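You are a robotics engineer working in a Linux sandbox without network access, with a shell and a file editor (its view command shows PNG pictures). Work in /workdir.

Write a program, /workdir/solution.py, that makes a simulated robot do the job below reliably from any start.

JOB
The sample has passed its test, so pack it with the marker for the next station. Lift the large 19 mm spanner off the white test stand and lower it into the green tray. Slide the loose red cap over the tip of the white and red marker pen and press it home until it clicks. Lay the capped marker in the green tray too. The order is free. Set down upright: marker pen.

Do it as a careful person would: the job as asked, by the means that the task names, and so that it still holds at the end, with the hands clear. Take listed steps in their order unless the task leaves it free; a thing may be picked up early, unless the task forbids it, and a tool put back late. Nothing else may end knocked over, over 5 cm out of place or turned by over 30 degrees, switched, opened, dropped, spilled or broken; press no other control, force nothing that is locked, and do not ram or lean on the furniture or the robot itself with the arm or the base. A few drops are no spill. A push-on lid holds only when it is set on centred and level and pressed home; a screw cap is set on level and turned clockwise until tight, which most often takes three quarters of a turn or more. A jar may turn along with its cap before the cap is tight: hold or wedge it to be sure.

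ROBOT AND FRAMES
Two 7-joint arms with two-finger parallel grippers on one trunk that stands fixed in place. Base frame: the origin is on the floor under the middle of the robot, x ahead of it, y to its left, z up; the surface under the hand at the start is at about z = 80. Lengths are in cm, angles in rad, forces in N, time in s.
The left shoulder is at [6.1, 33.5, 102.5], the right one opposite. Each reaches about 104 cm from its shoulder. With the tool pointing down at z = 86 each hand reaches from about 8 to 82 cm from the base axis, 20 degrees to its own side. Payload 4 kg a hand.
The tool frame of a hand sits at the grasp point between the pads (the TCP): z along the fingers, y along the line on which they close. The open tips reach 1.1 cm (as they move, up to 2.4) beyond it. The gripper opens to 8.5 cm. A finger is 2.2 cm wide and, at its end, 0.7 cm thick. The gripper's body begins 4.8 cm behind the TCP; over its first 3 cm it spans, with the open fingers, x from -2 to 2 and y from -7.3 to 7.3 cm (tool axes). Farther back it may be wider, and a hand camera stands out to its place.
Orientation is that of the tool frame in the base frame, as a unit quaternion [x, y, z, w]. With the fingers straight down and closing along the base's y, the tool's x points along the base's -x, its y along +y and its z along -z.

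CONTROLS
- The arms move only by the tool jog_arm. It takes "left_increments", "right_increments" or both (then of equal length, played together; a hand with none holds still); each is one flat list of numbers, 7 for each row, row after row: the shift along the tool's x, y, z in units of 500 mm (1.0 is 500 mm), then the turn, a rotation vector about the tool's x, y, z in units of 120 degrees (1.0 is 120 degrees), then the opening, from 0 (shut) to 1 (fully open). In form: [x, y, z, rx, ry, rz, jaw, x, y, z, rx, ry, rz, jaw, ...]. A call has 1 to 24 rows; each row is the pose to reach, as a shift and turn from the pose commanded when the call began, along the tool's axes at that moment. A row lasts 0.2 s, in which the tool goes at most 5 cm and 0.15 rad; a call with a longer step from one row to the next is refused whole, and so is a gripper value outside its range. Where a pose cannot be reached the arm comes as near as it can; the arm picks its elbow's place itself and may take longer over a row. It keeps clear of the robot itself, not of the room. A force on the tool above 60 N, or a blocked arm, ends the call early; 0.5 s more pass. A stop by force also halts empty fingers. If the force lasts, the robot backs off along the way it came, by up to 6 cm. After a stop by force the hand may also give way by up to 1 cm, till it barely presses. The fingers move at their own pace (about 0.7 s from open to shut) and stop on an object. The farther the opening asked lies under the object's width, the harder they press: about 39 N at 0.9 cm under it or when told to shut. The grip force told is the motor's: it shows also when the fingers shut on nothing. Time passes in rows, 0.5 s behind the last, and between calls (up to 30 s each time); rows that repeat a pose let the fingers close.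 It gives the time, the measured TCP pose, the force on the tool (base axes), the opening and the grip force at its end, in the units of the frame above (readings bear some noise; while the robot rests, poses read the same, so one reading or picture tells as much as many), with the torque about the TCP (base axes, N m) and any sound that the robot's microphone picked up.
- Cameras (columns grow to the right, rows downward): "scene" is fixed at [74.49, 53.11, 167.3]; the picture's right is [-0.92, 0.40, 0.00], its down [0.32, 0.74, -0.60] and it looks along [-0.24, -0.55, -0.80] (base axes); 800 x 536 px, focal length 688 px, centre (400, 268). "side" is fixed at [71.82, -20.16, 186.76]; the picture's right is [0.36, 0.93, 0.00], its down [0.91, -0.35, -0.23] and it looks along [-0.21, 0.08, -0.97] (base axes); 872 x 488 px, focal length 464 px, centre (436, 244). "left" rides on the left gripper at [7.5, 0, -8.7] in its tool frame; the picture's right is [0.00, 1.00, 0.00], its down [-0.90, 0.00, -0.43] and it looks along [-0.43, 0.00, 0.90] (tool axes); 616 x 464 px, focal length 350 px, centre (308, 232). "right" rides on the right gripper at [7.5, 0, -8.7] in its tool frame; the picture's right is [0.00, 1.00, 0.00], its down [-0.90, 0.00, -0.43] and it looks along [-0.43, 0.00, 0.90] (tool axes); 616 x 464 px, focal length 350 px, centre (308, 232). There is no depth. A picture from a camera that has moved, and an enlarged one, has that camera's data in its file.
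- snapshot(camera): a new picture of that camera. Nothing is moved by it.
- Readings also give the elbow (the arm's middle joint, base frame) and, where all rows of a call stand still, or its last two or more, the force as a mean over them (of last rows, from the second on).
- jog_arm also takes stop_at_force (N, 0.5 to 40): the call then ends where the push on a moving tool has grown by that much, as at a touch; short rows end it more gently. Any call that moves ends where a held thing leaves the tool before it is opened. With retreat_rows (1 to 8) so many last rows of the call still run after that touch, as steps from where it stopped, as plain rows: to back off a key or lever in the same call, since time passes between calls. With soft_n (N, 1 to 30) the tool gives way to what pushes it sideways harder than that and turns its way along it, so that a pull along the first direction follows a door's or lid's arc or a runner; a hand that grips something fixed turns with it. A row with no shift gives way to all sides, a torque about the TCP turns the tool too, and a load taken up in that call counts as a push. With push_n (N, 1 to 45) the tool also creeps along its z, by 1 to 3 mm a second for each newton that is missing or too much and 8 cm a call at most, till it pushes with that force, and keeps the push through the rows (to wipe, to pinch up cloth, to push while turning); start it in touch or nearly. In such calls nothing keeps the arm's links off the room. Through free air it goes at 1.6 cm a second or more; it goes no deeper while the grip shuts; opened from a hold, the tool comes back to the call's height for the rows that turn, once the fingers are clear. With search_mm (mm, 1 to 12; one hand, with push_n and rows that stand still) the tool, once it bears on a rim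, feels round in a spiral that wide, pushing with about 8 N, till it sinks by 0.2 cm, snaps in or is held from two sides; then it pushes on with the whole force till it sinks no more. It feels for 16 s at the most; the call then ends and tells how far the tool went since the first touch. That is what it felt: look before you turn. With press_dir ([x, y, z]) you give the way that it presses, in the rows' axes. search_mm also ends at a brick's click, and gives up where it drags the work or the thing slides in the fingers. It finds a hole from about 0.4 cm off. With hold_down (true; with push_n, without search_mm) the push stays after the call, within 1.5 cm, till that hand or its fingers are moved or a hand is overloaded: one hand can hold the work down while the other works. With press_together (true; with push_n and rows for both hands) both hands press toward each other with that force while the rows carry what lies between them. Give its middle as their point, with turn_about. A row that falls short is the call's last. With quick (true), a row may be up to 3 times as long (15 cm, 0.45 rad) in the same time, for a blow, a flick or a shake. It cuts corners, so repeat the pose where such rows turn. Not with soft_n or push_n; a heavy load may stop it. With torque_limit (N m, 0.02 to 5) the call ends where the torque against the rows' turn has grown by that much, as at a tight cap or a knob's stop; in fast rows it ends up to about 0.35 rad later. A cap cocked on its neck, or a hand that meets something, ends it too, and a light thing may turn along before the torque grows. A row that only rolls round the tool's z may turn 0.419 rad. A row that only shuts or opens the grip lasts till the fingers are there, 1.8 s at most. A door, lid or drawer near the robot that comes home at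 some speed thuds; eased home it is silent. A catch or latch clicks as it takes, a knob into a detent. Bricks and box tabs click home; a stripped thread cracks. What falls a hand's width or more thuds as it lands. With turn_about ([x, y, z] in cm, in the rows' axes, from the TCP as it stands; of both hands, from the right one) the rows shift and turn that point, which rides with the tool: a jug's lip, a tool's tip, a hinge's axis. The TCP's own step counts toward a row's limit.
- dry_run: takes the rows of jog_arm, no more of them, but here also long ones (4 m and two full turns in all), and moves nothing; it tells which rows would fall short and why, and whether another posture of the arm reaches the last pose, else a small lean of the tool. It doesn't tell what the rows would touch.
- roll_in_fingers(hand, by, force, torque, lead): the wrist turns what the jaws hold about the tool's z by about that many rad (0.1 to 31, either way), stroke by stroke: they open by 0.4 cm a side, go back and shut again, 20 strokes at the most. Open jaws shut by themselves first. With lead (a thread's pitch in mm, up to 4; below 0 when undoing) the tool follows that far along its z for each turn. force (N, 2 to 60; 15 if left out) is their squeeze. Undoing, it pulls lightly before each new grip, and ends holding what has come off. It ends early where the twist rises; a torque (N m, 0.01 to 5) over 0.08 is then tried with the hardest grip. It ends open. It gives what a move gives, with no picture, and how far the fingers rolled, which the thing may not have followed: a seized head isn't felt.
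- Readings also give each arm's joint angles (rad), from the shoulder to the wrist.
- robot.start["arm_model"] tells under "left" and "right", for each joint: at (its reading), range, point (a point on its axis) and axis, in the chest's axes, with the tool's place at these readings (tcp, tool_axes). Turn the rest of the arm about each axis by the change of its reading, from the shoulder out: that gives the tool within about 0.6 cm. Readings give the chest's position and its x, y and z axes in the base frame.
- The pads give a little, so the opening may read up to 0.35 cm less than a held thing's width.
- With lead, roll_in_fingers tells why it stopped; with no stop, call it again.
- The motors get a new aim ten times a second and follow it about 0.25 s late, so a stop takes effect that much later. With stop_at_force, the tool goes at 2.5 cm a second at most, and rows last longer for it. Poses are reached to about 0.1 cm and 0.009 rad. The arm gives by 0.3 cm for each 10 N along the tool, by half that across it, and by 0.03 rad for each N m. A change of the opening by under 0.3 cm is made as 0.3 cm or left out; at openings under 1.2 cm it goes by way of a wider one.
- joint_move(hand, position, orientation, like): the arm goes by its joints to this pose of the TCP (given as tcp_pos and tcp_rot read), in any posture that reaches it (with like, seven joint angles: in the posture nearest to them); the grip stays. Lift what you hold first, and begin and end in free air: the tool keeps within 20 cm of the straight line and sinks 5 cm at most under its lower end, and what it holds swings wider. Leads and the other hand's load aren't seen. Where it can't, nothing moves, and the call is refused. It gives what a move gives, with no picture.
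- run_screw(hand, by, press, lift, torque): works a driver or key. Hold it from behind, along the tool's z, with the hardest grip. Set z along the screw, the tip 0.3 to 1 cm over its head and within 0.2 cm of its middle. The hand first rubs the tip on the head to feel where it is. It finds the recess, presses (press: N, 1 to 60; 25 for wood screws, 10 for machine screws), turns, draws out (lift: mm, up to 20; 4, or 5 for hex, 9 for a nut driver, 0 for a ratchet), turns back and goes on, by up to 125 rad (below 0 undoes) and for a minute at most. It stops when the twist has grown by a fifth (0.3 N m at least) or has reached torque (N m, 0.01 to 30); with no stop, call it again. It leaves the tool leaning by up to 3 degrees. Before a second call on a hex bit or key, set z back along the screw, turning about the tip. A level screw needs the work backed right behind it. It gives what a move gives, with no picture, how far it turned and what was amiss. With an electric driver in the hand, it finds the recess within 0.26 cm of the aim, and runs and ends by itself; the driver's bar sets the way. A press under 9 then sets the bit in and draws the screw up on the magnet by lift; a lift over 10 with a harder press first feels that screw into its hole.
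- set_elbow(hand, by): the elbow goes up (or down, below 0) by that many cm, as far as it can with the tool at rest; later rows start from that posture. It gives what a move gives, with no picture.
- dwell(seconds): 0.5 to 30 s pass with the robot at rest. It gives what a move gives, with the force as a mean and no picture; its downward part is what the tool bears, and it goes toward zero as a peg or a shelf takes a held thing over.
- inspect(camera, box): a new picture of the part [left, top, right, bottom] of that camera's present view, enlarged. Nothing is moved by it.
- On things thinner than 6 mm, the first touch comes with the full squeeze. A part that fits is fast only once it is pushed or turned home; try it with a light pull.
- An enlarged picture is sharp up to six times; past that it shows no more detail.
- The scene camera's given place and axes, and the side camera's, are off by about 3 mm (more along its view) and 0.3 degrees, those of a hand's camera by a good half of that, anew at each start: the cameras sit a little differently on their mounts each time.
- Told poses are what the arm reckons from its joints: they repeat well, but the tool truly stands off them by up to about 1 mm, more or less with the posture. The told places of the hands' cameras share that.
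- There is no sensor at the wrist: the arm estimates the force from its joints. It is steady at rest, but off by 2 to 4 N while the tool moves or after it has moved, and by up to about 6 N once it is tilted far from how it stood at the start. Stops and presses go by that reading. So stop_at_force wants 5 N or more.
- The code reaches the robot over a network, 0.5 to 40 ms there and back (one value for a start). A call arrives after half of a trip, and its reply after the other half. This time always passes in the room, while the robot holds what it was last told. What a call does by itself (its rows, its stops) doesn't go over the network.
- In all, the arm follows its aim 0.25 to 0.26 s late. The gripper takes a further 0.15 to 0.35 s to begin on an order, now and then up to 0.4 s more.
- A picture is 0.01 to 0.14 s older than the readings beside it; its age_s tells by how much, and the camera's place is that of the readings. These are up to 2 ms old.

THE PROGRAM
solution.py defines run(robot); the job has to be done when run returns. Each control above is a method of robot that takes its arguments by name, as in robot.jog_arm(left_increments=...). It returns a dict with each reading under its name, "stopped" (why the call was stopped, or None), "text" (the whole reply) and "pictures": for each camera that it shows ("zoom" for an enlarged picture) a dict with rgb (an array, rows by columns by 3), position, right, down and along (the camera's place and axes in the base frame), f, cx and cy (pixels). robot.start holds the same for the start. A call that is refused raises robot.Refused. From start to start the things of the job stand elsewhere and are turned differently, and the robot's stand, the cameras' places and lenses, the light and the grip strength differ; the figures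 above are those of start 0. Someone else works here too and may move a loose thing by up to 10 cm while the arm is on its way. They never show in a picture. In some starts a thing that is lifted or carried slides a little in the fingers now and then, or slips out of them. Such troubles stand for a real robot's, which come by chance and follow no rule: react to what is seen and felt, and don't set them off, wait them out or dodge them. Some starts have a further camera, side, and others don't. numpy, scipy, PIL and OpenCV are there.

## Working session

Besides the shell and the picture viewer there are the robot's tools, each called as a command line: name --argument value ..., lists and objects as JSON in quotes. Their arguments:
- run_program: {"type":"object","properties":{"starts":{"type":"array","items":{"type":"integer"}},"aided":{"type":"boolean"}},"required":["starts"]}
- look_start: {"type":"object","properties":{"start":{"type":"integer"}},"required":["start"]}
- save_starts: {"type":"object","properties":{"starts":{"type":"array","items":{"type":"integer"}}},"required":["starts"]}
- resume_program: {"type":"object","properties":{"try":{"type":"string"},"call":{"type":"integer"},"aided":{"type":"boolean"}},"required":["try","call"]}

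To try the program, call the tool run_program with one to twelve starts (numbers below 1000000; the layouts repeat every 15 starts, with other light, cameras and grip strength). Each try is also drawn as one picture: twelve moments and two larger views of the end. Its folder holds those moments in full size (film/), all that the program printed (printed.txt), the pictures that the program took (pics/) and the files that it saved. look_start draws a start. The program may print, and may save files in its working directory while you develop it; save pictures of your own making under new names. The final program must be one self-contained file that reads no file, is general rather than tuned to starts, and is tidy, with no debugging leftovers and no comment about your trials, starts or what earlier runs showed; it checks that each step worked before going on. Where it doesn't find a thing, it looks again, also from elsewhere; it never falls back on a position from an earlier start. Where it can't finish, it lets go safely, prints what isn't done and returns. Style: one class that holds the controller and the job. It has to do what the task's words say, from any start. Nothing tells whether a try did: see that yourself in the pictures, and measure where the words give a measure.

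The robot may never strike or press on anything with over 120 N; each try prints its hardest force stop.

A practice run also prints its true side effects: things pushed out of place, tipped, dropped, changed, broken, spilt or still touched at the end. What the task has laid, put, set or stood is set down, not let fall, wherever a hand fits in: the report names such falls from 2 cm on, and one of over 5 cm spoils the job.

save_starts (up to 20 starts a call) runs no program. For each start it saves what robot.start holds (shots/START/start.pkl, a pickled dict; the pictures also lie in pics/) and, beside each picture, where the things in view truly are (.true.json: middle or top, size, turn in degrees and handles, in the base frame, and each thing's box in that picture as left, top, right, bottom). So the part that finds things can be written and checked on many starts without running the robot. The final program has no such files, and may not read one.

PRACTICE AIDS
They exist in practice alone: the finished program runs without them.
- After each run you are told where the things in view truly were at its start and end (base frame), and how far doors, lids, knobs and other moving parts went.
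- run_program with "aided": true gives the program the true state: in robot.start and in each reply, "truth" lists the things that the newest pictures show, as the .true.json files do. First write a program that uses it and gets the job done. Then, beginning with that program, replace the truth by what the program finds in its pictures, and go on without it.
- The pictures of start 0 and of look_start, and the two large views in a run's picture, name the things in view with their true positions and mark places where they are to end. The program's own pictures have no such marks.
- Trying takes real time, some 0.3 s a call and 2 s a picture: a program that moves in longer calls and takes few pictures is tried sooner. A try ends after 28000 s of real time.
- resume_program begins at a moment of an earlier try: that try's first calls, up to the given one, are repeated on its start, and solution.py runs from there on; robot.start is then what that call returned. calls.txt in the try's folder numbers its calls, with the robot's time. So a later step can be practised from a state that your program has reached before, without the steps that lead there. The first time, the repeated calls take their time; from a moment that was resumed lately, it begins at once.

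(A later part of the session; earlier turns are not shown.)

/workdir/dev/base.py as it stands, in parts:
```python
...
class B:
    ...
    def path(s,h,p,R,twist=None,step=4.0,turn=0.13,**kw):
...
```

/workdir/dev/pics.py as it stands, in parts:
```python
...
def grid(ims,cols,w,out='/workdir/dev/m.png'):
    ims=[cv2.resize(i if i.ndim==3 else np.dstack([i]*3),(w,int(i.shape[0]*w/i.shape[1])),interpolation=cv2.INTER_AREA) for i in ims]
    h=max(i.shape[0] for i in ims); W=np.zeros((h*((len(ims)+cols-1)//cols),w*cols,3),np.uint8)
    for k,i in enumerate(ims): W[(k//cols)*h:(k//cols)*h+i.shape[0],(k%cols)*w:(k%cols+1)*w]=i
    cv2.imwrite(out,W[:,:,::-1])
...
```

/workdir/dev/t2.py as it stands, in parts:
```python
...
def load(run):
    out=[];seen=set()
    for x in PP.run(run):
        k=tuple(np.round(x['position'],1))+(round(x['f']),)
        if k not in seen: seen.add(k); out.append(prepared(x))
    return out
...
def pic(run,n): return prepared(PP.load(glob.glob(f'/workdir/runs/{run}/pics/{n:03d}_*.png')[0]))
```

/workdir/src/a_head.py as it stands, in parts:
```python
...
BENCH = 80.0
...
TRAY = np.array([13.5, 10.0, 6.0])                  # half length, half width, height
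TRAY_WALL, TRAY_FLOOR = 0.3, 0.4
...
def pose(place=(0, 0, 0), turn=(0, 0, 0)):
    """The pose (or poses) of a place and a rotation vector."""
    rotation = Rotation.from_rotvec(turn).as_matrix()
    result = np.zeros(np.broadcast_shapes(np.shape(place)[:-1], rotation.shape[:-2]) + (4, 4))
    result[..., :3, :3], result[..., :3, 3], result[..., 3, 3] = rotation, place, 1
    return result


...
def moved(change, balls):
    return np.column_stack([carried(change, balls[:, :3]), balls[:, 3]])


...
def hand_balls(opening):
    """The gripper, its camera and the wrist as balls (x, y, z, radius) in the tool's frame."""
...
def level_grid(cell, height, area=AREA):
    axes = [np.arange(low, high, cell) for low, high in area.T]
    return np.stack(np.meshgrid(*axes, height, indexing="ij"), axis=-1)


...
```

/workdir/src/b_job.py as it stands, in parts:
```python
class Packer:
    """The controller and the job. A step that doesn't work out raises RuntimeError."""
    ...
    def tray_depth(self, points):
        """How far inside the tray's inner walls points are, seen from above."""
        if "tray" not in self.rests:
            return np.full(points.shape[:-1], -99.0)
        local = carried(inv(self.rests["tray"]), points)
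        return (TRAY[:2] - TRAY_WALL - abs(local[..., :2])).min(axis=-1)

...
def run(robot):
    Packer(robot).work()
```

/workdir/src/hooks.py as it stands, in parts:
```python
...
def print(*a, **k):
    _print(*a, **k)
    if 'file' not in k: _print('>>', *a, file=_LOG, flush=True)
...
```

```bash
cd /workdir; grep -v ' dry ' runs/014_start0/log.txt | cut -c1-220 | sed -n 91,125p; echo ......; grep -v ' dry ' runs/014_start6/log.txt | cut -c1-220 | sed -n 14,105p
```

```text
#212 224s search spanner (77.98 -27.86 85.65 h-82.3 e0.0) [0.25, 0.25, 0.13, 0.15] n1 true ([78.2, -27.9, 85.6], -82.0, 0, 212) cpu 1.5
#214 227s search spanner (77.76 -27.76 86.38 h-81.2 e-3.7) [0.23, 0.16, 0.23, 0.14] n1 true ([78.2, -27.9, 85.6], -82.0, 0, 214) cpu 2.0
#214 227s close_in right spanner tool (76.77 -23.72 87.90 h96.1 e-5.9) z [ 0.29 -0.07 -0.96] in thing [-4.23 -0.36  1.25] crowd 0.33 cpu 3.6
   #216 jog right ['stop_at_force'] [76.75, -23.79, 87.82] F [-0.4, 0.1, 1.5] w 4.0 
#219 236s pick right spanner True grip (-4.01 0.00 2.04 h180.0 e10.2) w 1.57 cpu 3.9
   #221 jog right [] [57.87, -4.82, 94.51] F [-0.7, 1.3, 0.5] w 0.0 stopped in row 17 (right hand): the held thing left the tool
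>> Setback: the spanner slipped out of the right hand.
#225 244s search spanner (61.98 -4.23 81.54 h-53.4 e-7.4) [0.23, 0.31, 0.19, 0.15] n2 true ([61.7, -4.4, 81.8], -53.0, 9, 225) cpu 2.6
#251 250s pick left spanner False  cpu 0.7
#254 255s search spanner (62.07 -4.40 82.39 h-53.9 e-3.2) [0.27, 0.18, 0.27, 0.11] n1 true ([61.7, -4.4, 81.8], -53.0, 9, 254) cpu 2.1
#256 259s search spanner (61.96 -4.28 82.15 h-53.7 e-3.9) [0.26, 0.16, 0.26, 0.1] n1 true ([61.7, -4.4, 81.8], -53.0, 9, 256) cpu 1.8
#256 259s close_in right spanner tool (64.09 -7.18 83.40 h-53.7 e-3.9) z [-0.04  0.05 -1.  ] in thing [3.5  0.   1.49] crowd 0.08 cpu 4.0
   #258 jog right ['stop_at_force'] [64.07, -7.07, 83.43] F [-0.6, -1.7, -0.6] w 4.0 
#261 268s pick right spanner True grip (-3.54 0.00 1.44 h-0.0 e0.1) w 1.59 cpu 4.3
#261 268s put right tray=True False tray(56.46 21.71 80.00 h7.3 e0.0) cap(50.00 5.00 82.20 h30.0 e90.0) marker(60.00 -1.00 80.90 h90.0 e0.0) cpu 0.0
#266 276s look_in_hand right True grip (-1.39 0.00 0.49 h-0.0 e-1.0) at (51.98 -10.80 84.84 h89.8 e1.1) [0.13, 0.15, 0.16] true ([52.0, -13.0, 83.5], 90.0, 3, 266) cpu 0.4
   #269 jog right ['stop_at_force'] [51.97, -11.55, 83.89] F [0.2, 0.1, -1.8] w 1.59 
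   #270 jog right ['stop_at_force'] [52.0, -11.63, 82.5] F [-0.6, 0.3, -1.0] w 1.57 stopped in row 13 (right hand): touch
   #271 jog right ['stop_at_force'] [52.02, -11.6, 82.48] F [0.0, 0.6, 0.0] w 1.57 stopped in row 4 (right hand): touch
#274 288s put right tray=False True tray(56.46 21.71 80.00 h7.3 e0.0) cap(50.00 5.00 82.20 h30.0 e90.0) marker(60.00 -1.00 80.90 h90.0 e0.0) spanner(52.00 -13.00 80.50 h90.0 e0.0) cpu 1.9
#280 300s search spanner (60.97 9.83 80.50 h0.7 e0.0) [0.11, 0.09, 0.16, 0.11] n1 true ([52.0, -15.2, 80.5], 90.0, 0, 280) cpu 1.8
#280 300s close_in left spanner None cpu 1.9
#304 306s search spanner NOT SEEN [0.06, 0.1, 0.12, 0.14] n1 true ([52.0, -15.2, 80.5], 90.0, 0, 304) cpu 1.4
#304 306s close_in left spanner None cpu 1.4
#326 315s search spanner NOT SEEN [0.13, 0.12, 0.14, 0.14] n2 true ([52.0, -15.2, 80.5], 90.0, 0, 326) cpu 2.4
#332 324s search spanner (76.02 5.32 81.84 h-90.1 e2.3) [0.14, 0.18, 0.16, 0.16] n2 true ([52.0, -15.2, 80.5], 90.0, 0, 332) cpu 2.3
#334 330s pick left spanner False  cpu 9.8
#334 330s pick right spanner False  cpu 0.1
#334 330s pick left spanner False  cpu 0.1
>> Setback: the spanner is out of reach.
#334 330s pick left spanner False  cpu 0.1
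#334 330s pick right spanner False  cpu 0.1
#334 330s pick left spanner False  cpu 0.1
>> Setback: the spanner is out of reach.
#334 330s pick left spanner False  cpu 0.1
......
   #36 jog right ['stop_at_force'] [68.23, -7.42, 82.74] F [-2.1, -0.1, 0.2] w 4.03 
#39 71s pick right marker True grip (-1.49 0.00 1.73 h0.0 e9.9) w 1.8 cpu 1.7
#39 71s meeting (63.41 -16.44 83.97 h120.0 e20.0) right z [-0.25  0.43 -0.87] left z [ 0.74 -0.59 -0.32] cpu 0.5
   #41 jog right [] [66.72, -9.94, 85.61] F [-0.8, -0.5, 0.9] w 0.0 stopped in row 8 (right hand): the held thing left the tool
>> Setback: the marker slipped out of the right hand.
#46 77s search marker (65.54 -9.38 80.90 h25.0 e0.0) [0.11, 0.21, 0.21, 0.21] n2 true ([65.4, -9.2, 80.9], -65.0, 90, 46) cpu 1.1
#49 81s search marker (65.51 -9.35 80.90 h25.0 e0.0) [0.39, 0.2, 0.11, 0.39] n1 true ([65.4, -9.2, 80.9], -65.0, 90, 49) cpu 0.4
#51 84s search marker (65.57 -9.36 80.90 h25.1 e0.0) [0.33, 0.18, 0.17, 0.12] n1 true ([65.4, -9.2, 80.9], -65.0, 90, 51) cpu 0.5
#51 84s close_in right marker tool (65.90 -9.20 82.53 h25.1 e5.0) z [ 0.08  0.04 -1.  ] in thing [0.36 0.   1.63] crowd 0.00 cpu 1.0
   #53 jog right ['stop_at_force'] [65.84, -9.26, 82.47] F [-0.4, 0.4, 1.5] w 4.0 
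#56 91s pick right marker True grip (-0.52 0.00 1.64 h-0.0 e4.9) w 1.76 cpu 2.6
#56 91s meeting (62.00 -21.82 83.97 h90.0 e20.0) right z [-0.26  0.41 -0.88] left z [ 0.33 -0.85 -0.4 ] cpu 0.6
#59 95s look_in_hand right True grip (-0.83 0.00 2.03 h0.0 e5.9) at (61.86 -22.05 83.45 h90.1 e18.9) [0.39, 0.39, 0.39] true ([62.0, -22.0, 83.9], -9.0, 70, 59) cpu 0.3
#65 103s sight_joint True [10.24  0.3   0.61] tilt [-1.8  1.4] L (-0.07 0.00 2.15 h180.0 e-71.8) R (-0.81 0.00 1.58 h0.0 e4.5) [0.57, 0.23, 0.23, 0.08] cpu 0.5
#68 104s sight_joint True [9.1  0.08 0.03] tilt [-0.1 -0. ] L (-0.06 0.00 2.19 h-180.0 e-71.6) R (-0.49 0.00 1.64 h0.0 e4.6) [0.56, 0.23, 0.23, 0.11] cpu 0.5
   #70 jog left ['stop_at_force'] [61.34, -15.41, 86.51] F [0.1, 0.4, 1.4] w 2.05 
   #71 jog left ['push_n', 'press_dir'] [61.56, -16.67, 86.05] F [-3.3, 14.6, 7.9] w 2.05 heard: snap
#74 115s look_in_hand left True grip (1.73 0.00 6.94 h180.0 e-71.4) at (61.77 -24.23 83.08 h89.6 e20.1) [0.36, 0.36, 0.36] true ([61.9, -24.1, 83.0], -10.0, 70, 74) cpu 0.3
#76 119s cap_marker  cpu 2.5
#83 133s look_in_hand left True grip (1.59 0.00 7.20 h-180.0 e-70.1) at (59.37 25.31 94.62 h49.0 e88.8) [0.29, 0.3, 0.3] true ([59.3, 25.3, 94.9], 13.0, 0, 83) cpu 0.4
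#83 133s search tray (61.32 13.62 80.00 h68.6 e0.0) [0.32, 0.32, 0.32, 0.09] n2 true ([61.3, 13.9, 83.0], 68.0, 0, 83) cpu 0.6
   #86 jog left ['stop_at_force'] [58.53, 24.08, 95.07] F [1.0, 0.1, -0.4] w 2.05 
   #87 jog left ['stop_at_force'] [58.54, 24.16, 93.34] F [1.1, 0.0, 1.6] w 2.05 stopped in row 15 (left hand): touch
   #88 jog left ['stop_at_force'] [58.59, 24.16, 93.34] F [0.9, 0.3, 1.1] w 2.05 stopped in row 5 (left hand): touch
#92 147s search pen (59.06 24.93 86.30 h53.6 e90.0) [0.38, 0.38, 0.07, 0.08] n2 true ([59.0, 25.1, 86.3], 14.0, 0, 92) cpu 0.8
#92 147s put left tray=True True spanner(83.14 -27.85 85.65 h-81.8 e0.0) tray(61.32 13.62 80.00 h68.6 e0.0) pen(59.06 24.93 86.30 h53.6 e90.0) cpu 2.3
#94 152s pick left spanner False  cpu 0.3
#100 164s search spanner (82.87 -27.62 86.57 h-80.7 e-5.1) [0.3, 0.26, 0.13, 0.14] n1 true ([83.2, -27.9, 85.6], -82.0, 0, 100) cpu 1.7
#102 167s search spanner (83.05 -27.86 86.22 h-80.7 e-4.6) [0.32, 0.32, 0.13, 0.13] n1 true ([83.2, -27.9, 85.6], -82.0, 0, 102) cpu 1.7
#102 167s close_in right spanner tool (82.03 -23.86 87.81 h96.5 e-5.0) z [ 0.28 -0.05 -0.96] in thing [-4.23 -0.36  1.25] crowd 0.74 cpu 3.5
   #104 jog right ['stop_at_force'] [82.02, -23.95, 87.77] F [-0.5, 1.4, 2.0] w 4.03 
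>> Setback: the right hand didn't get hold of the spanner.
#112 182s search spanner (83.91 -27.58 85.65 h-62.6 e0.0) [0.34, 0.34, 0.22, 0.24] n2 true ([84.0, -27.7, 85.6], -63.0, 0, 112) cpu 2.2
#114 188s pick left spanner False  cpu 0.2
#117 193s search spanner (83.65 -27.19 86.48 h-62.0 e-3.6) [0.34, 0.3, 0.14, 0.15] n1 true ([84.0, -27.7, 85.6], -63.0, 0, 117) cpu 1.4
#119 196s search spanner (83.95 -27.64 85.65 h-62.9 e0.0) [0.31, 0.31, 0.15, 0.12] n1 true ([84.0, -27.7, 85.6], -63.0, 0, 119) cpu 1.9
#119 196s close_in right spanner tool (81.78 -23.77 86.83 h114.2 e-19.8) z [ 0.27 -0.24 -0.93] in thing [-4.43 -0.17  1.18] crowd 0.00 cpu 3.3
   #121 jog right ['stop_at_force'] [81.83, -23.82, 86.8] F [-0.1, 1.4, 2.0] w 4.03 
   #124 jog right [] [81.74, -23.8, 89.43] F [-0.7, 0.3, -0.6] w 0.0 stopped in row 5 (right hand): the held thing left the tool
>> Setback: the spanner slipped out of the right hand.
#128 211s search spanner (84.23 -27.34 85.65 h-64.7 e0.0) [0.34, 0.34, 0.19, 0.24] n2 true ([84.3, -27.4, 85.6], -65.0, 0, 128) cpu 2.2
#130 217s pick left spanner False  cpu 0.2
#133 222s search spanner (84.27 -27.29 85.65 h-64.8 e0.0) [0.31, 0.31, 0.15, 0.15] n1 true ([84.3, -27.4, 85.6], -65.0, 0, 133) cpu 2.1
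#135 226s search spanner (84.20 -27.31 85.65 h-64.7 e0.0) [0.27, 0.13, 0.12, 0.15] n1 true ([84.3, -27.4, 85.6], -65.0, 0, 135) cpu 2.0
#135 226s close_in right spanner tool (82.15 -23.86 86.97 h109.6 e-19.2) z [ 0.38 -0.2  -0.9 ] in thing [-4.   -0.38  1.32] crowd 0.00 cpu 4.2
   #137 jog right ['stop_at_force'] [82.11, -23.73, 86.98] F [-3.5, 2.5, 2.8] w 4.03 
#140 235s pick right spanner True grip (-3.22 0.00 2.60 h-180.0 e20.0) w 1.66 cpu 4.5
#140 235s put right tray=True False tray(61.32 13.62 80.00 h68.6 e0.0) pen(59.06 24.93 86.30 h53.6 e90.0) cpu 0.1
#144 241s look_in_hand right True grip (-3.39 0.00 2.69 h180.0 e21.4) at (56.05 -15.00 83.90 h-89.6 e-1.4) [0.22, 0.16, 0.16] true ([56.0, -15.2, 83.8], -90.0, 0, 144) cpu 0.4
#161 252s look_in_hand right True grip (-3.28 0.00 2.80 h-180.0 e21.0) at (57.95 -15.02 83.92 h105.1 e1.1) [0.25, 0.26, 0.25] true ([57.9, -14.8, 84.0], 105.0, 4, 161) cpu 0.3
#165 255s look_in_hand right True grip (-3.26 0.00 2.54 h180.0 e22.7) at (56.06 -15.12 84.10 h90.2 e-1.9) [0.29, 0.29, 0.29] true ([56.0, -14.7, 83.9], 90.0, 6, 165) cpu 0.4
   #168 jog right ['stop_at_force'] [56.36, -18.97, 84.18] F [-2.3, 0.1, -2.0] w 1.66 
   #169 jog right ['stop_at_force'] [56.31, -18.99, 82.89] F [-1.8, -0.4, 1.3] w 1.66 stopped in row 13 (right hand): touch
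   #170 jog right ['stop_at_force'] [56.31, -18.99, 82.89] F [-1.6, -0.1, 1.6] w 1.66 stopped in row 4 (right hand): touch
#173 266s put right tray=False True tray(61.32 13.62 80.00 h68.6 e0.0) pen(59.06 24.93 86.30 h53.6 e90.0) spanner(56.00 -15.00 80.50 h90.0 e0.0) cpu 4.5
#178 277s search spanner (55.39 -14.34 80.50 h89.5 e0.0) [0.17, 0.09, 0.1, 0.09] n1 true ([55.5, -14.6, 80.5], 89.0, 0, 178) cpu 1.6
#180 281s search spanner NOT SEEN [0.11, 0.09, 0.09, 0.07] n1 true ([55.5, -14.6, 80.5], 89.0, 0, 180) cpu 2.0
#180 281s close_in left spanner None cpu 3.8
#187 294s search spanner (55.56 -14.77 80.50 h89.1 e0.0) [0.31, 0.31, 0.31, 0.09] n2 true ([55.5, -14.6, 80.5], 89.0, 0, 187) cpu 2.2
#192 305s search spanner (55.38 -14.33 80.50 h89.5 e0.0) [0.19, 0.19, 0.1, 0.08] n1 true ([55.5, -14.6, 80.5], 89.0, 0, 192) cpu 2.0
#194 309s search spanner NOT SEEN [0.1, 0.09, 0.07, 0.07] n1 true ([55.5, -14.6, 80.5], 89.0, 0, 194) cpu 1.5
#194 309s close_in left spanner None cpu 3.5
#201 321s search spanner (55.56 -14.83 80.50 h89.2 e0.0) [0.3, 0.3, 0.3, 0.3] n2 true ([55.5, -14.6, 80.5], 89.0, 0, 201) cpu 2.0
#206 333s search spanner (55.37 -14.42 80.50 h89.6 e0.0) [0.2, 0.2, 0.09, 0.08] n1 true ([55.5, -14.6, 80.5], 89.0, 0, 206) cpu 1.9
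#208 337s search spanner NOT SEEN [0.11, 0.09, 0.07, 0.07] n1 true ([55.5, -14.6, 80.5], 89.0, 0, 208) cpu 1.3
#208 337s close_in left spanner None cpu 3.3
#215 348s search spanner (55.53 -14.78 80.50 h89.2 e0.0) [0.31, 0.12, 0.31, 0.1] n2 true ([55.5, -14.6, 80.5], 89.0, 0, 215) cpu 2.2
#220 360s search spanner (55.37 -14.41 80.50 h89.5 e0.0) [0.19, 0.09, 0.14, 0.1] n1 true ([55.5, -14.6, 80.5], 89.0, 0, 220) cpu 2.0
#222 364s search spanner NOT SEEN [0.11, 0.09, 0.07, 0.08] n1 true ([55.5, -14.6, 80.5], 89.0, 0, 222) cpu 1.8
#222 364s close_in left spanner None cpu 3.8
#229 376s search spanner (55.53 -14.74 80.50 h89.1 e0.0) [0.28, 0.12, 0.28, 0.09] n2 true ([55.5, -14.6, 80.5], 89.0, 0, 229) cpu 2.0
#234 388s search spanner NOT SEEN [0.14, 0.12, 0.12, 0.09] n1 true ([55.5, -14.6, 80.5], 89.0, 0, 234) cpu 1.9
#234 388s close_in left spanner None cpu 1.9
>> Setback: the spanner isn't found at rest.
#241 400s search spanner (55.58 -14.75 80.50 h89.0 e0.0) [0.29, 0.12, 0.29, 0.29] n2 true ([55.5, -14.6, 80.5], 89.0, 0, 241) cpu 2.2
#246 411s search spanner (55.33 -14.24 80.50 h89.3 e0.0) [0.17, 0.1, 0.08, 0.1] n1 true ([55.5, -14.6, 80.5], 89.0, 0, 246) cpu 1.6
#248 414s search spanner NOT SEEN [0.11, 0.09, 0.07, 0.07] n1 true ([55.5, -14.6, 80.5], 89.0, 0, 248) cpu 1.8
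#248 414s close_in left spanner None cpu 3.5
#255 427s search spanner (55.58 -14.78 80.50 h89.5 e0.0) [0.3, 0.3, 0.3, 0.12] n2 true ([55.5, -14.6, 80.5], 89.0, 0, 255) cpu 1.9
#260 438s search spanner (55.40 -14.39 80.50 h89.5 e0.0) [0.19, 0.1, 0.13, 0.1] n1 true ([55.5, -14.6, 80.5], 89.0, 0, 260) cpu 1.8
#262 442s search spanner NOT SEEN [0.11, 0.09, 0.1, 0.07] n1 true ([55.5, -14.6, 80.5], 89.0, 0, 262) cpu 1.5
#262 442s close_in left spanner None cpu 3.3
#269 454s search spanner (55.59 -14.79 80.50 h89.3 e0.0) [0.31, 0.13, 0.31, 0.1] n2 true ([55.5, -14.6, 80.5], 89.0, 0, 269) cpu 1.7
#274 465s search spanner (55.38 -14.29 80.50 h89.4 e0.0) [0.18, 0.13, 0.1, 0.09] n1 true ([55.5, -14.6, 80.5], 89.0, 0, 274) cpu 1.9
#276 469s search spanner NOT SEEN [0.11, 0.09, 0.07, 0.07] n1 true ([55.5, -14.6, 80.5], 89.0, 0, 276) cpu 1.5
#276 469s close_in left spanner None cpu 3.6
#283 481s search spanner (55.57 -14.83 80.50 h89.1 e0.0) [0.3, 0.3, 0.3, 0.11] n2 true ([55.5, -14.6, 80.5], 89.0, 0, 283) cpu 2.2
#288 492s search spanner NOT SEEN [0.14, 0.12, 0.14, 0.09] n1 true ([55.5, -14.6, 80.5], 89.0, 0, 288) cpu 1.9
#288 492s close_in left spanner None cpu 2.0
#295 504s search spanner (55.58 -14.79 80.50 h89.3 e0.0) [0.3, 0.12, 0.3, 0.3] n2 true ([55.5, -14.6, 80.5], 89.0, 0, 295) cpu 1.6
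#300 514s search spanner (55.40 -14.38 80.50 h89.5 e0.0) [0.2, 0.13, 0.1, 0.1] n1 true ([55.5, -14.6, 80.5], 89.0, 0, 300) cpu 2.0
#302 518s search spanner NOT SEEN [0.11, 0.09, 0.1, 0.1] n1 true ([55.5, -14.6, 80.5], 89.0, 0, 302) cpu 2.3
```

View /workdir/runs/014_start0/film.png

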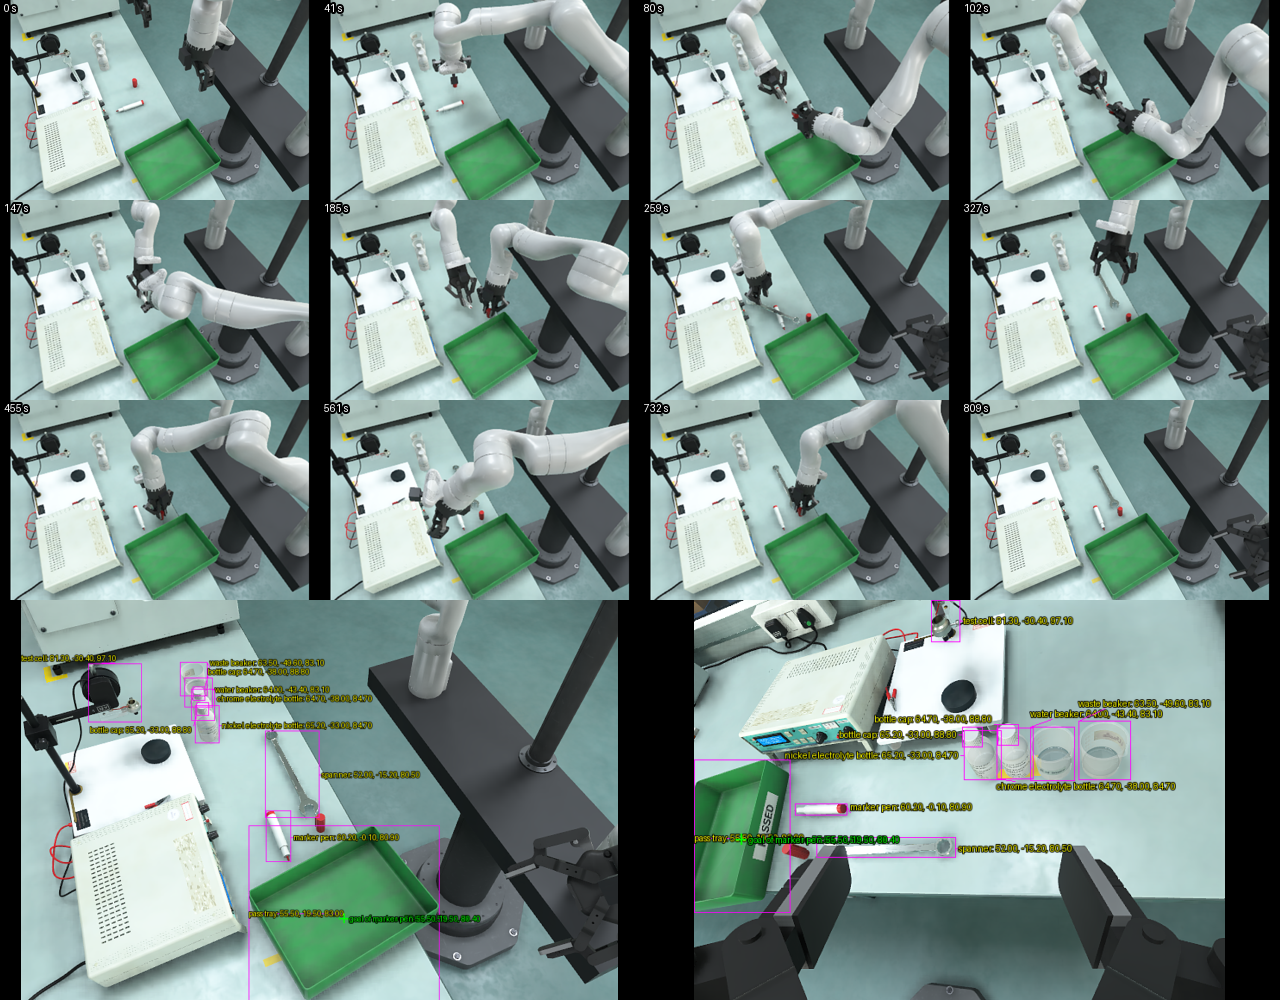

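```bash
cd /workdir; ls runs/014_start0 runs/014_start0/film; sed -n 45,56p runs/014_start0/calls.txt | cut -c1-200; cat dev/t2.py | head -60; grep -n "def meeting" -A42 src_v1/b_job.py
```

```text
runs/014_start0:
calls.txt
film
film.png
log.txt
map.pkl
pics
printed.txt
solution.py

runs/014_start0/film:
00_0s.png
01_41s.png
02_80s.png
03_102s.png
04_147s.png
05_185s.png
06_259s.png
07_327s.png
08_455s.png
09_561s.png
10_732s.png
11_809s.png
45 82.4 s jog_arm
46 83.3 s jog_arm
47 83.3 s snapshot
48 83.5 s snapshot
49 84.7 s jog_arm
50 84.7 s snapshot
51 85.0 s snapshot
52 86.0 s jog_arm
53 86.7 s jog_arm
54 87.8 s jog_arm
55 87.8 s snapshot
56 89.0 s jog_arm
import sys,time,json,glob; sys.path.insert(0,'/workdir/dev')
exec(open('/workdir/src/a_head.py').read())
import pics as PP
def truth(s):
    out={}
    for f in glob.glob(f'/workdir/shots/{s%15}/pics/*.true.json'):
        for t in json.load(open(f))['things']:
            if 'centre' in t: out[t['name']]=t
            elif t['name']=='pass tray': out.setdefault('pass tray',dict(t,centre=t['top']))
    return out
def show(T): return '%.2f %.2f %.2f yaw %.1f el %.1f'%(*T[:3,3],np.degrees(np.arctan2(T[1,0],T[0,0])),np.degrees(np.arcsin(np.clip(T[2,0],-1,1))))
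def load(run):
    out=[];seen=set()
    for x in PP.run(run):
        k=tuple(np.round(x['position'],1))+(round(x['f']),)
        if k not in seen: seen.add(k); out.append(prepared(x))
    return out
if __name__=='__main__':
  for s in map(int,sys.argv[2:]):
    pcs=load(f'009_start{s}'); tr=truth(s)
    print('start',s,len(pcs))
    for name,key in (('cap','marker cap'),('marker','marker pen'),('tray','pass tray'),('spanner','spanner')):
        if name[0] not in sys.argv[1]: continue
        t0=time.time()
        if name=='cap': G=[pose(b)@turned(Y,-90) for b in patches(pcs,RED,82.2)]; sp=(0,.4,.4,0,0,0); reach=.4
        if name=='marker': G=[pose(b)@turned(Z,a)@pose((5.5,0,0)) for b in patches(pcs,RED,80.9) for a in range(0,360,5)]; sp=(.4,.4,0,0,0,3); reach=.4
        if name=='tray': G=[pose((b[0],b[1],80))@turned(Z,a) for b in patches(pcs,GREEN,83) for a in range(0,180,15)]; sp=(2.5,2.5,0,0,0,8); reach=2
        if name=='spanner': G=[g for h in (80.8,82.5,84.2,85.9) for g in spanner_guesses(pcs,h)]; sp=(.4,.3,.5,0,0,1.5); reach=.3
        G=np.array(G); t1=time.time()
        sc=match(name,G,pcs,reach); t2=time.time()
        keep=[]
        for i in np.argsort(-sc):
            if all(norm(G[i][:3,3]-G[k][:3,3])>5 or abs(G[i][:3,0]@G[k][:3,0])<.8 for k in keep): keep.append(i)
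            if len(keep)==3: break
        print(' ',name,len(G),'true',*[tr.get(key,{}).get(k) for k in('centre','yaw')],'t %.1f %.1f'%(t1-t0,t2-t1))
        for i in keep[:2]:
            t0=time.time(); T=fit(name,G[i],pcs,sp,reach)
            print('     %.2f'%sc[i],show(T),'%.2f'%match(name,T[None],pcs)[0],np.round([match(name,T[None],[x])[0] for x in pcs],2),'%.1fs'%(time.time()-t0))
def draw(x,items,crop=None,k=2):
    im=cv2.resize(x['rgb'],None,fx=k,fy=k,interpolation=cv2.INTER_CUBIC); allp=[]
    for name,T in items:
        pts=OUTLINES[name][0]
        if name in ROUND:
            eye=carried(inv(T),x['position'][None])[0]; T=T@pose(turn=np.arctan2(-eye[1],eye[2])*X); pts=pts*np.where(np.isclose(pts[:,0],np.clip(eye[0],ROUND[name][0][0],ROUND[name][-1][1]))[:,None],(1,1,-1),1)
        for u in project(x,carried(T,pts)):
            if np.isfinite(u).all(): cv2.circle(im,tuple(int(round(v)) for v in (u+.5)*k-.5),2,(0,0,255) if name!='cap' else (255,255,0),-1); allp.append(u)
    if crop and allp:
        c=(np.min(allp,0)+np.max(allp,0))/2*k; h=crop*k
        im=cv2.getRectSubPix(im,(int(2*h),int(2*h)),tuple(map(float,c)))
    return im
def pic(run,n): return prepared(PP.load(glob.glob(f'/workdir/runs/{run}/pics/{n:03d}_*.png')[0]))
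571:    def meeting(self):
572-        """A pose for the marker low over the open bench, and the cap's roll about it."""
573-        cells, free = self.open_bench()
574-        worth = np.minimum(free, 11) - 0.15 * norm(cells[..., :2] - (55, 0), axis=-1)
575-        place = cells[np.unravel_index(worth.argmax(), worth.shape)]
576-        rolls = turned(X, np.arange(0, 360, 15))
577-        marker_tool, cap_tool = inv(self.grip["right"]), pose((CAP_HOME, 0, 0)) @ inv(self.grip["left"])
578-        balls = hand_balls(1.8)
579-        # Cameras at right angles see the joint best, and the hands must not meet.
580-        pairs = np.array([
581-            3 * (marker_tool[:3, 1] @ tool[:3, 1]) ** 2 + 3 * max(0, 2.5 - (
582-                cdist(carried(marker_tool, balls[:, :3]), carried(tool, balls[:, :3]))
583-                - balls[:, 3] - balls[:, 3:]).min()) ** 2 for tool in rolls @ cap_tool])
584-        steps = np.arange(len(rolls))
585-        options = []
586-        for height, heading, rise in product((8, 12, 17), range(0, 181, 30), (0, 25, 45, 65)):
587-            markers = raised(pose(place), height) @ turned(Z, heading) @ turned(Y, -rise) @ rolls
588-            costs = {}
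589-            for hand, tools in (("right", markers @ marker_tool), ("left", markers @ cap_tool)):
590-                crossed = np.maximum(18 - SIDE[hand] * (backed(tools, HAND)[:, 1, 3] - place[1]), 0) / 8
591-                costs[hand] = (self.strain(hand, tools) + 2 * (1 + tools[:, 2, 2]) ** 2 + crossed ** 2
592-                               + 3 * self.crowding(hand, tools, alone=True) ** 2)
593-            total = costs["right"][:, None] + costs["left"][(steps[:, None] + steps) % len(rolls)] + pairs
594-            right, apart = np.unravel_index(total.argmin(), total.shape)
595-            options.append((total.min() + height / 10, markers[right], rolls[apart]))
596-        return min(options, key=lambda option: option[0])[1:]
597-
598-    def held_pose(self, hand):
599-        return self.tool(hand) @ self.grip[hand]
600-
601-    def cap_goal(self, roll, along):
602-        """The left tool's pose that puts the cap on the marker's axis, so far along it."""
603-        return self.held_pose("right") @ roll @ pose((along, 0, 0)) @ inv(self.grip["left"])
604-
605-    def sight_joint(self):
606-        """Correct the cap's place by how both hands' cameras see it against the marker's nib."""
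607-        marker, cap = self.held_pose("right"), self.held_pose("left")
608-        nib, mouth = pose((ROUND["marker"][-1][1] - 0.5, 0, 0)), pose((ROUND["cap"][0][0], 0, 0))
609-        believed = (cap @ mouth - marker @ nib)[:3, 3]
610-        directions, errors = [], []
611-        for hand in SIDE:
612-            picture = self.snapshot(hand)
613-            spread = (0.25, 0.25, 0.25, 0, 1, 1)
```

View /workdir/runs/014_start0/film/03_102s.png

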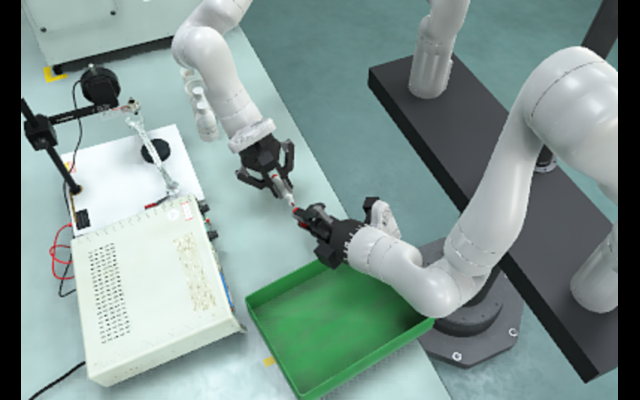

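```bash
cd /workdir; ls runs/014_start0/pics | head -60 | tr '\n' ' '; cat runs/014_start0/pics/$(ls runs/014_start0/pics | grep json | sed -n 20p)
```

```text
000_left.json 000_left.png 000_right.json 000_right.png 000_scene.json 000_scene.png 000_side.json 000_side.png 005_left.json 005_left.png 008_left.json 008_left.png 013_right.json 013_right.png 016_right.json 016_right.png 017_scene.json 017_scene.png 018_side.json 018_side.png 022_left.json 022_left.png 024_left.json 024_left.png 038_right.json 038_right.png 040_right.json 040_right.png 050_right.json 050_right.png 056_right.json 056_right.png 057_left.json 057_left.png 059_right.json 059_right.png 060_left.json 060_left.png 065_right.json 065_right.png 067_right.json 067_right.png 068_left.json 068_left.png 070_right.json 070_right.png 071_left.json 071_left.png 074_right.json 074_right.png 075_left.json 075_left.png 079_right.json 079_right.png 081_right.json 081_right.png 082_left.json 082_left.png 085_right.json 085_right.png {"position": [58.95, -5.45, 96.27], "right": [0.9641, 0.0951, -0.2479], "down": [0.0962, -0.9953, -0.0078], "along": [-0.2475, -0.0163, -0.9688], "f": 350.1, "cx": 308.0, "cy": 232.0, "age_s": 0.095}
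```

```bash
cd /workdir/dev; cat > stub.py <<'E'
import sys,pickle,json,glob,time
sys.path.insert(0,'/workdir/dev')
from t2 import *
exec(open('/workdir/src/b_job.py').read())
class FakeRobot:
    class Refused(Exception): pass
    def __init__(s,start): s.start=pickle.load(open(f'/workdir/shots/{start%15}/start.pkl','rb'))
    def dry_run(s,**k): return {'text':''}
def stub(run):
    s=int(run.split('start')[1])
    p=Packer(FakeRobot(s)); p.now=dict(p.now)
    p.__dict__.update(pickle.load(open(f'/workdir/runs/{run}/map.pkl','rb')))
    cells=level_grid(1.0,BENCH)[:,:,0]
    p.front=cells[np.argmax(p.bare.sum(axis=1)>15),0,0]
    return p
def settool(p,hand,T):
    p.now[hand+'_tcp_pos']=T[:3,3].tolist(); p.now[hand+'_tcp_rot']=Rotation.from_matrix(T[:3,:3]).as_quat().tolist()
def toolof(p,hand,x):
    f=p.first_pictures[hand]; a=pose(x['position']); a[:3,:3]=x['axes']; b=pose(f['position']); b[:3,:3]=f['axes']
    return a@inv(b)@p.first_tools[hand]
E
python3 - <<'E'
from stub import *
p=stub('014_start0')
for n in (57,60,68,71):
    T=toolof(p,'left',pic('014_start0',n))
    b=moved(T,hand_balls(2.03))
    print(n,np.round(T[:3,3],2),np.round(T[:3,:3].T,2).tolist())
    h=b[:,2]-BENCH
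    wall=np.hypot(abs(p.tray_depth(b[:,:3])+TRAY_WALL/2)-TRAY_WALL/2,np.maximum(h-TRAY[2],0))-b[:,3]
    i=wall.argmin(); print('  ',wall[i].round(2),hand_balls(2.03)[i].round(1),b[i].round(1))
E
```

```text
57 [55.75  3.51 89.23] [[-0.9, -0.42, 0.11], [-0.26, 0.33, -0.91], [0.34, -0.85, -0.4]]
   -0.17 [ 0.   5.1 -6.5  1.5] [52.2 10.7 87.3  1.5]
60 [55.43  2.62 88.45] [[-0.9, -0.42, 0.11], [-0.27, 0.33, -0.91], [0.34, -0.85, -0.41]]
   -0.15 [ 0.   5.1 -6.5  1.5] [51.9  9.8 86.5  1.5]
68 [55.79  3.72 89.16] [[-0.9, -0.42, 0.1], [-0.26, 0.35, -0.9], [0.34, -0.84, -0.42]]
   -0.15 [ 0.   5.1 -6.5  1.5] [52.2 10.9 87.3  1.5]
71 [55.42  2.2  88.52] [[-0.9, -0.42, 0.11], [-0.26, 0.32, -0.91], [0.34, -0.85, -0.4]]
   0.25 [ 0.   5.1 -6.5  1.5] [51.9  9.4 86.5  1.5]
```

```bash
cd /workdir/dev; cat > pl.py <<'E'
import sys,glob,json,os,numpy as np
run=sys.argv[1]; lo,hi=int(sys.argv[2]),int(sys.argv[3])
for f in sorted(glob.glob(f'/workdir/runs/{run}/pics/*.png'),key=lambda f:int(os.path.basename(f).split('_')[0])):
    n=int(os.path.basename(f).split('_')[0])
    if lo<=n<=hi:
        j=json.load(open(f[:-3]+'json')); print(os.path.basename(f)[:-4],np.round(j['position']),np.round(j['along'],1),round(j['f']),end=' | ')
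E
python3 pl.py 014_start6 190 290; echo; echo; python3 pl.py 014_start0 300 460; cat pics.py
```

```text
190_zoom [ 40.  44. 122.] [ 0.4 -0.3 -0.9] 984 | 191_right [ 58. -29.  91.] [-0.2  0.7 -0.7] 350 | 206_left [ 56. -20. 104.] [ 0.   0.3 -0.9] 350 | 208_left [ 55. -20.  96.] [ 0.   0.3 -0.9] 350 | 215_zoom [ 40.  44. 122.] [ 0.4 -0.3 -0.9] 842 | 216_zoom [ 52. -20. 119.] [ 0.1  0.2 -1. ] 441 | 221_left [ 56. -20. 104.] [ 0.   0.3 -0.9] 350 | 223_left [ 55. -20.  96.] [-0.   0.3 -0.9] 350 | 230_zoom [ 40.  44. 122.] [ 0.4 -0.3 -0.9] 842 | 231_zoom [ 52. -20. 119.] [ 0.1  0.2 -1. ] 441 | 237_left [ 55. -20. 104.] [ 0.   0.3 -0.9] 350 | 239_left [ 55. -20.  96.] [-0.   0.3 -0.9] 350 | 245_zoom [ 40.  44. 122.] [ 0.4 -0.3 -0.9] 842 | 246_zoom [ 52. -20. 120.] [ 0.1  0.2 -1. ] 441 | 252_left [ 56. -20. 104.] [-0.   0.3 -0.9] 350 | 254_left [ 55. -20.  96.] [ 0.   0.3 -0.9] 350 | 261_zoom [ 40.  44. 122.] [ 0.4 -0.3 -0.9] 842 | 262_zoom [ 52. -20. 119.] [ 0.1  0.2 -1. ] 440 | 267_left [ 56. -20. 104.] [ 0.   0.3 -0.9] 350 | 274_zoom [ 40.  44. 122.] [ 0.4 -0.3 -0.9] 842 | 275_zoom [ 52. -21. 119.] [ 0.1  0.2 -1. ] 441 | 280_left [ 55. -20. 104.] [ 0.   0.4 -0.9] 350 | 282_left [ 55. -20.  96.] [-0.   0.3 -0.9] 350 | 289_zoom [ 40.  44. 122.] [ 0.4 -0.3 -0.9] 842 | 290_zoom [ 52. -20. 120.] [ 0.1  0.2 -1. ] 443 | 

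311_left [ 52. -20. 103.] [-0.   0.4 -0.9] 350 | 335_left [ 46.  10. 103.] [ 0.5  0.  -0.9] 350 | 357_zoom [ 72.  29. 113.] [-0.3 -0.5 -0.8] 440 | 358_zoom [ 40. -44. 122.] [ 0.4  0.3 -0.9] 816 | 363_zoom [ 40.  44. 122.] [ 0.4 -0.3 -0.9] 655 | 364_zoom [ 58.   4. 119.] [ 0.1  0.2 -1. ] 441 | 382_zoom [ 49.  35. 123.] [ 0.2 -0.3 -0.9] 441 | 383_zoom [ 40. -44. 122.] [ 0.4  0.3 -0.9] 816 | 390_left [ 56.  -6. 102.] [-0.3  0.6 -0.8] 350 | 392_left [56. -4. 95.] [-0.3  0.6 -0.8] 350 | 403_left [57. -5. 94.] [-0.3  0.6 -0.8] 350 | 404_zoom [ 40. -44. 122.] [ 0.4  0.3 -0.9] 829 | 415_left [ 55.  -9. 102.] [-0.2  0.6 -0.8] 350 | 417_left [55. -7. 95.] [-0.2  0.6 -0.8] 350 | 428_left [55. -6. 94.] [-0.2  0.6 -0.8] 350 | 429_zoom [ 40. -44. 122.] [ 0.4  0.3 -0.9] 825 | 439_left [ 56.  -9. 102.] [-0.2  0.6 -0.8] 350 | 441_left [55. -7. 95.] [-0.2  0.6 -0.8] 350 | 452_left [55. -6. 94.] [-0.2  0.6 -0.8] 350 | 453_zoom [ 40. -44. 122.] [ 0.4  0.3 -0.9] 829 | import json,glob,numpy as np,cv2,os
def load(f):
    j=json.load(open(f[:-4]+'.json')); p={k:(np.array(v) if isinstance(v,list) else v) for k,v in j.items()}
    p['rgb']=cv2.imread(f)[:,:,::-1].copy(); p['file']=f; p['name']=os.path.basename(f)[4:-4]; return p
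def run(d): return [load(f) for f in sorted(glob.glob(f'/workdir/runs/{d}/pics/*.png'))]
def grid(ims,cols,w,out='/workdir/dev/m.png'):
    ims=[cv2.resize(i if i.ndim==3 else np.dstack([i]*3),(w,int(i.shape[0]*w/i.shape[1])),interpolation=cv2.INTER_AREA) for i in ims]
    h=max(i.shape[0] for i in ims); W=np.zeros((h*((len(ims)+cols-1)//cols),w*cols,3),np.uint8)
    for k,i in enumerate(ims): W[(k//cols)*h:(k//cols)*h+i.shape[0],(k%cols)*w:(k%cols+1)*w]=i
    cv2.imwrite(out,W[:,:,::-1])
def proj(p,P):
    d=np.asarray(P,float)-p['position']; z=d@p['along']
    return np.stack([p['cx']+p['f']*(d@p['right'])/z,p['cy']+p['f']*(d@p['down'])/z],-1)
def rect(p,o,a,b,ra,rb,k):
    A,B=np.meshgrid(np.arange(ra[0],ra[1],1/k),np.arange(rb[0],rb[1],1/k))
    uv=proj(p,o+A[...,None]*a+B[...,None]*b).astype(np.float32)-.5
    im=cv2.remap(p['rgb'],uv[...,0],uv[...,1],cv2.INTER_CUBIC)
    for x in range(int(np.ceil(ra[0])),int(ra[1])+1):
        for y in range(int(np.ceil(rb[0])),int(rb[1])+1):
            cv2.circle(im,(int((x-ra[0])*k),int((y-rb[0])*k)),2 if x%5 or y%5 else 4,(255,0,0),-1)
    return im
```

```bash
cd /workdir/dev; python3 - <<'E'
from t2 import *
a=[pic('014_start6',n)['rgb'] for n in (206,208,216)]+[pic('014_start0',n)['rgb'] for n in (311,357,364)]
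PP.grid(a,3,560)
E
```

```text
(no output)
```

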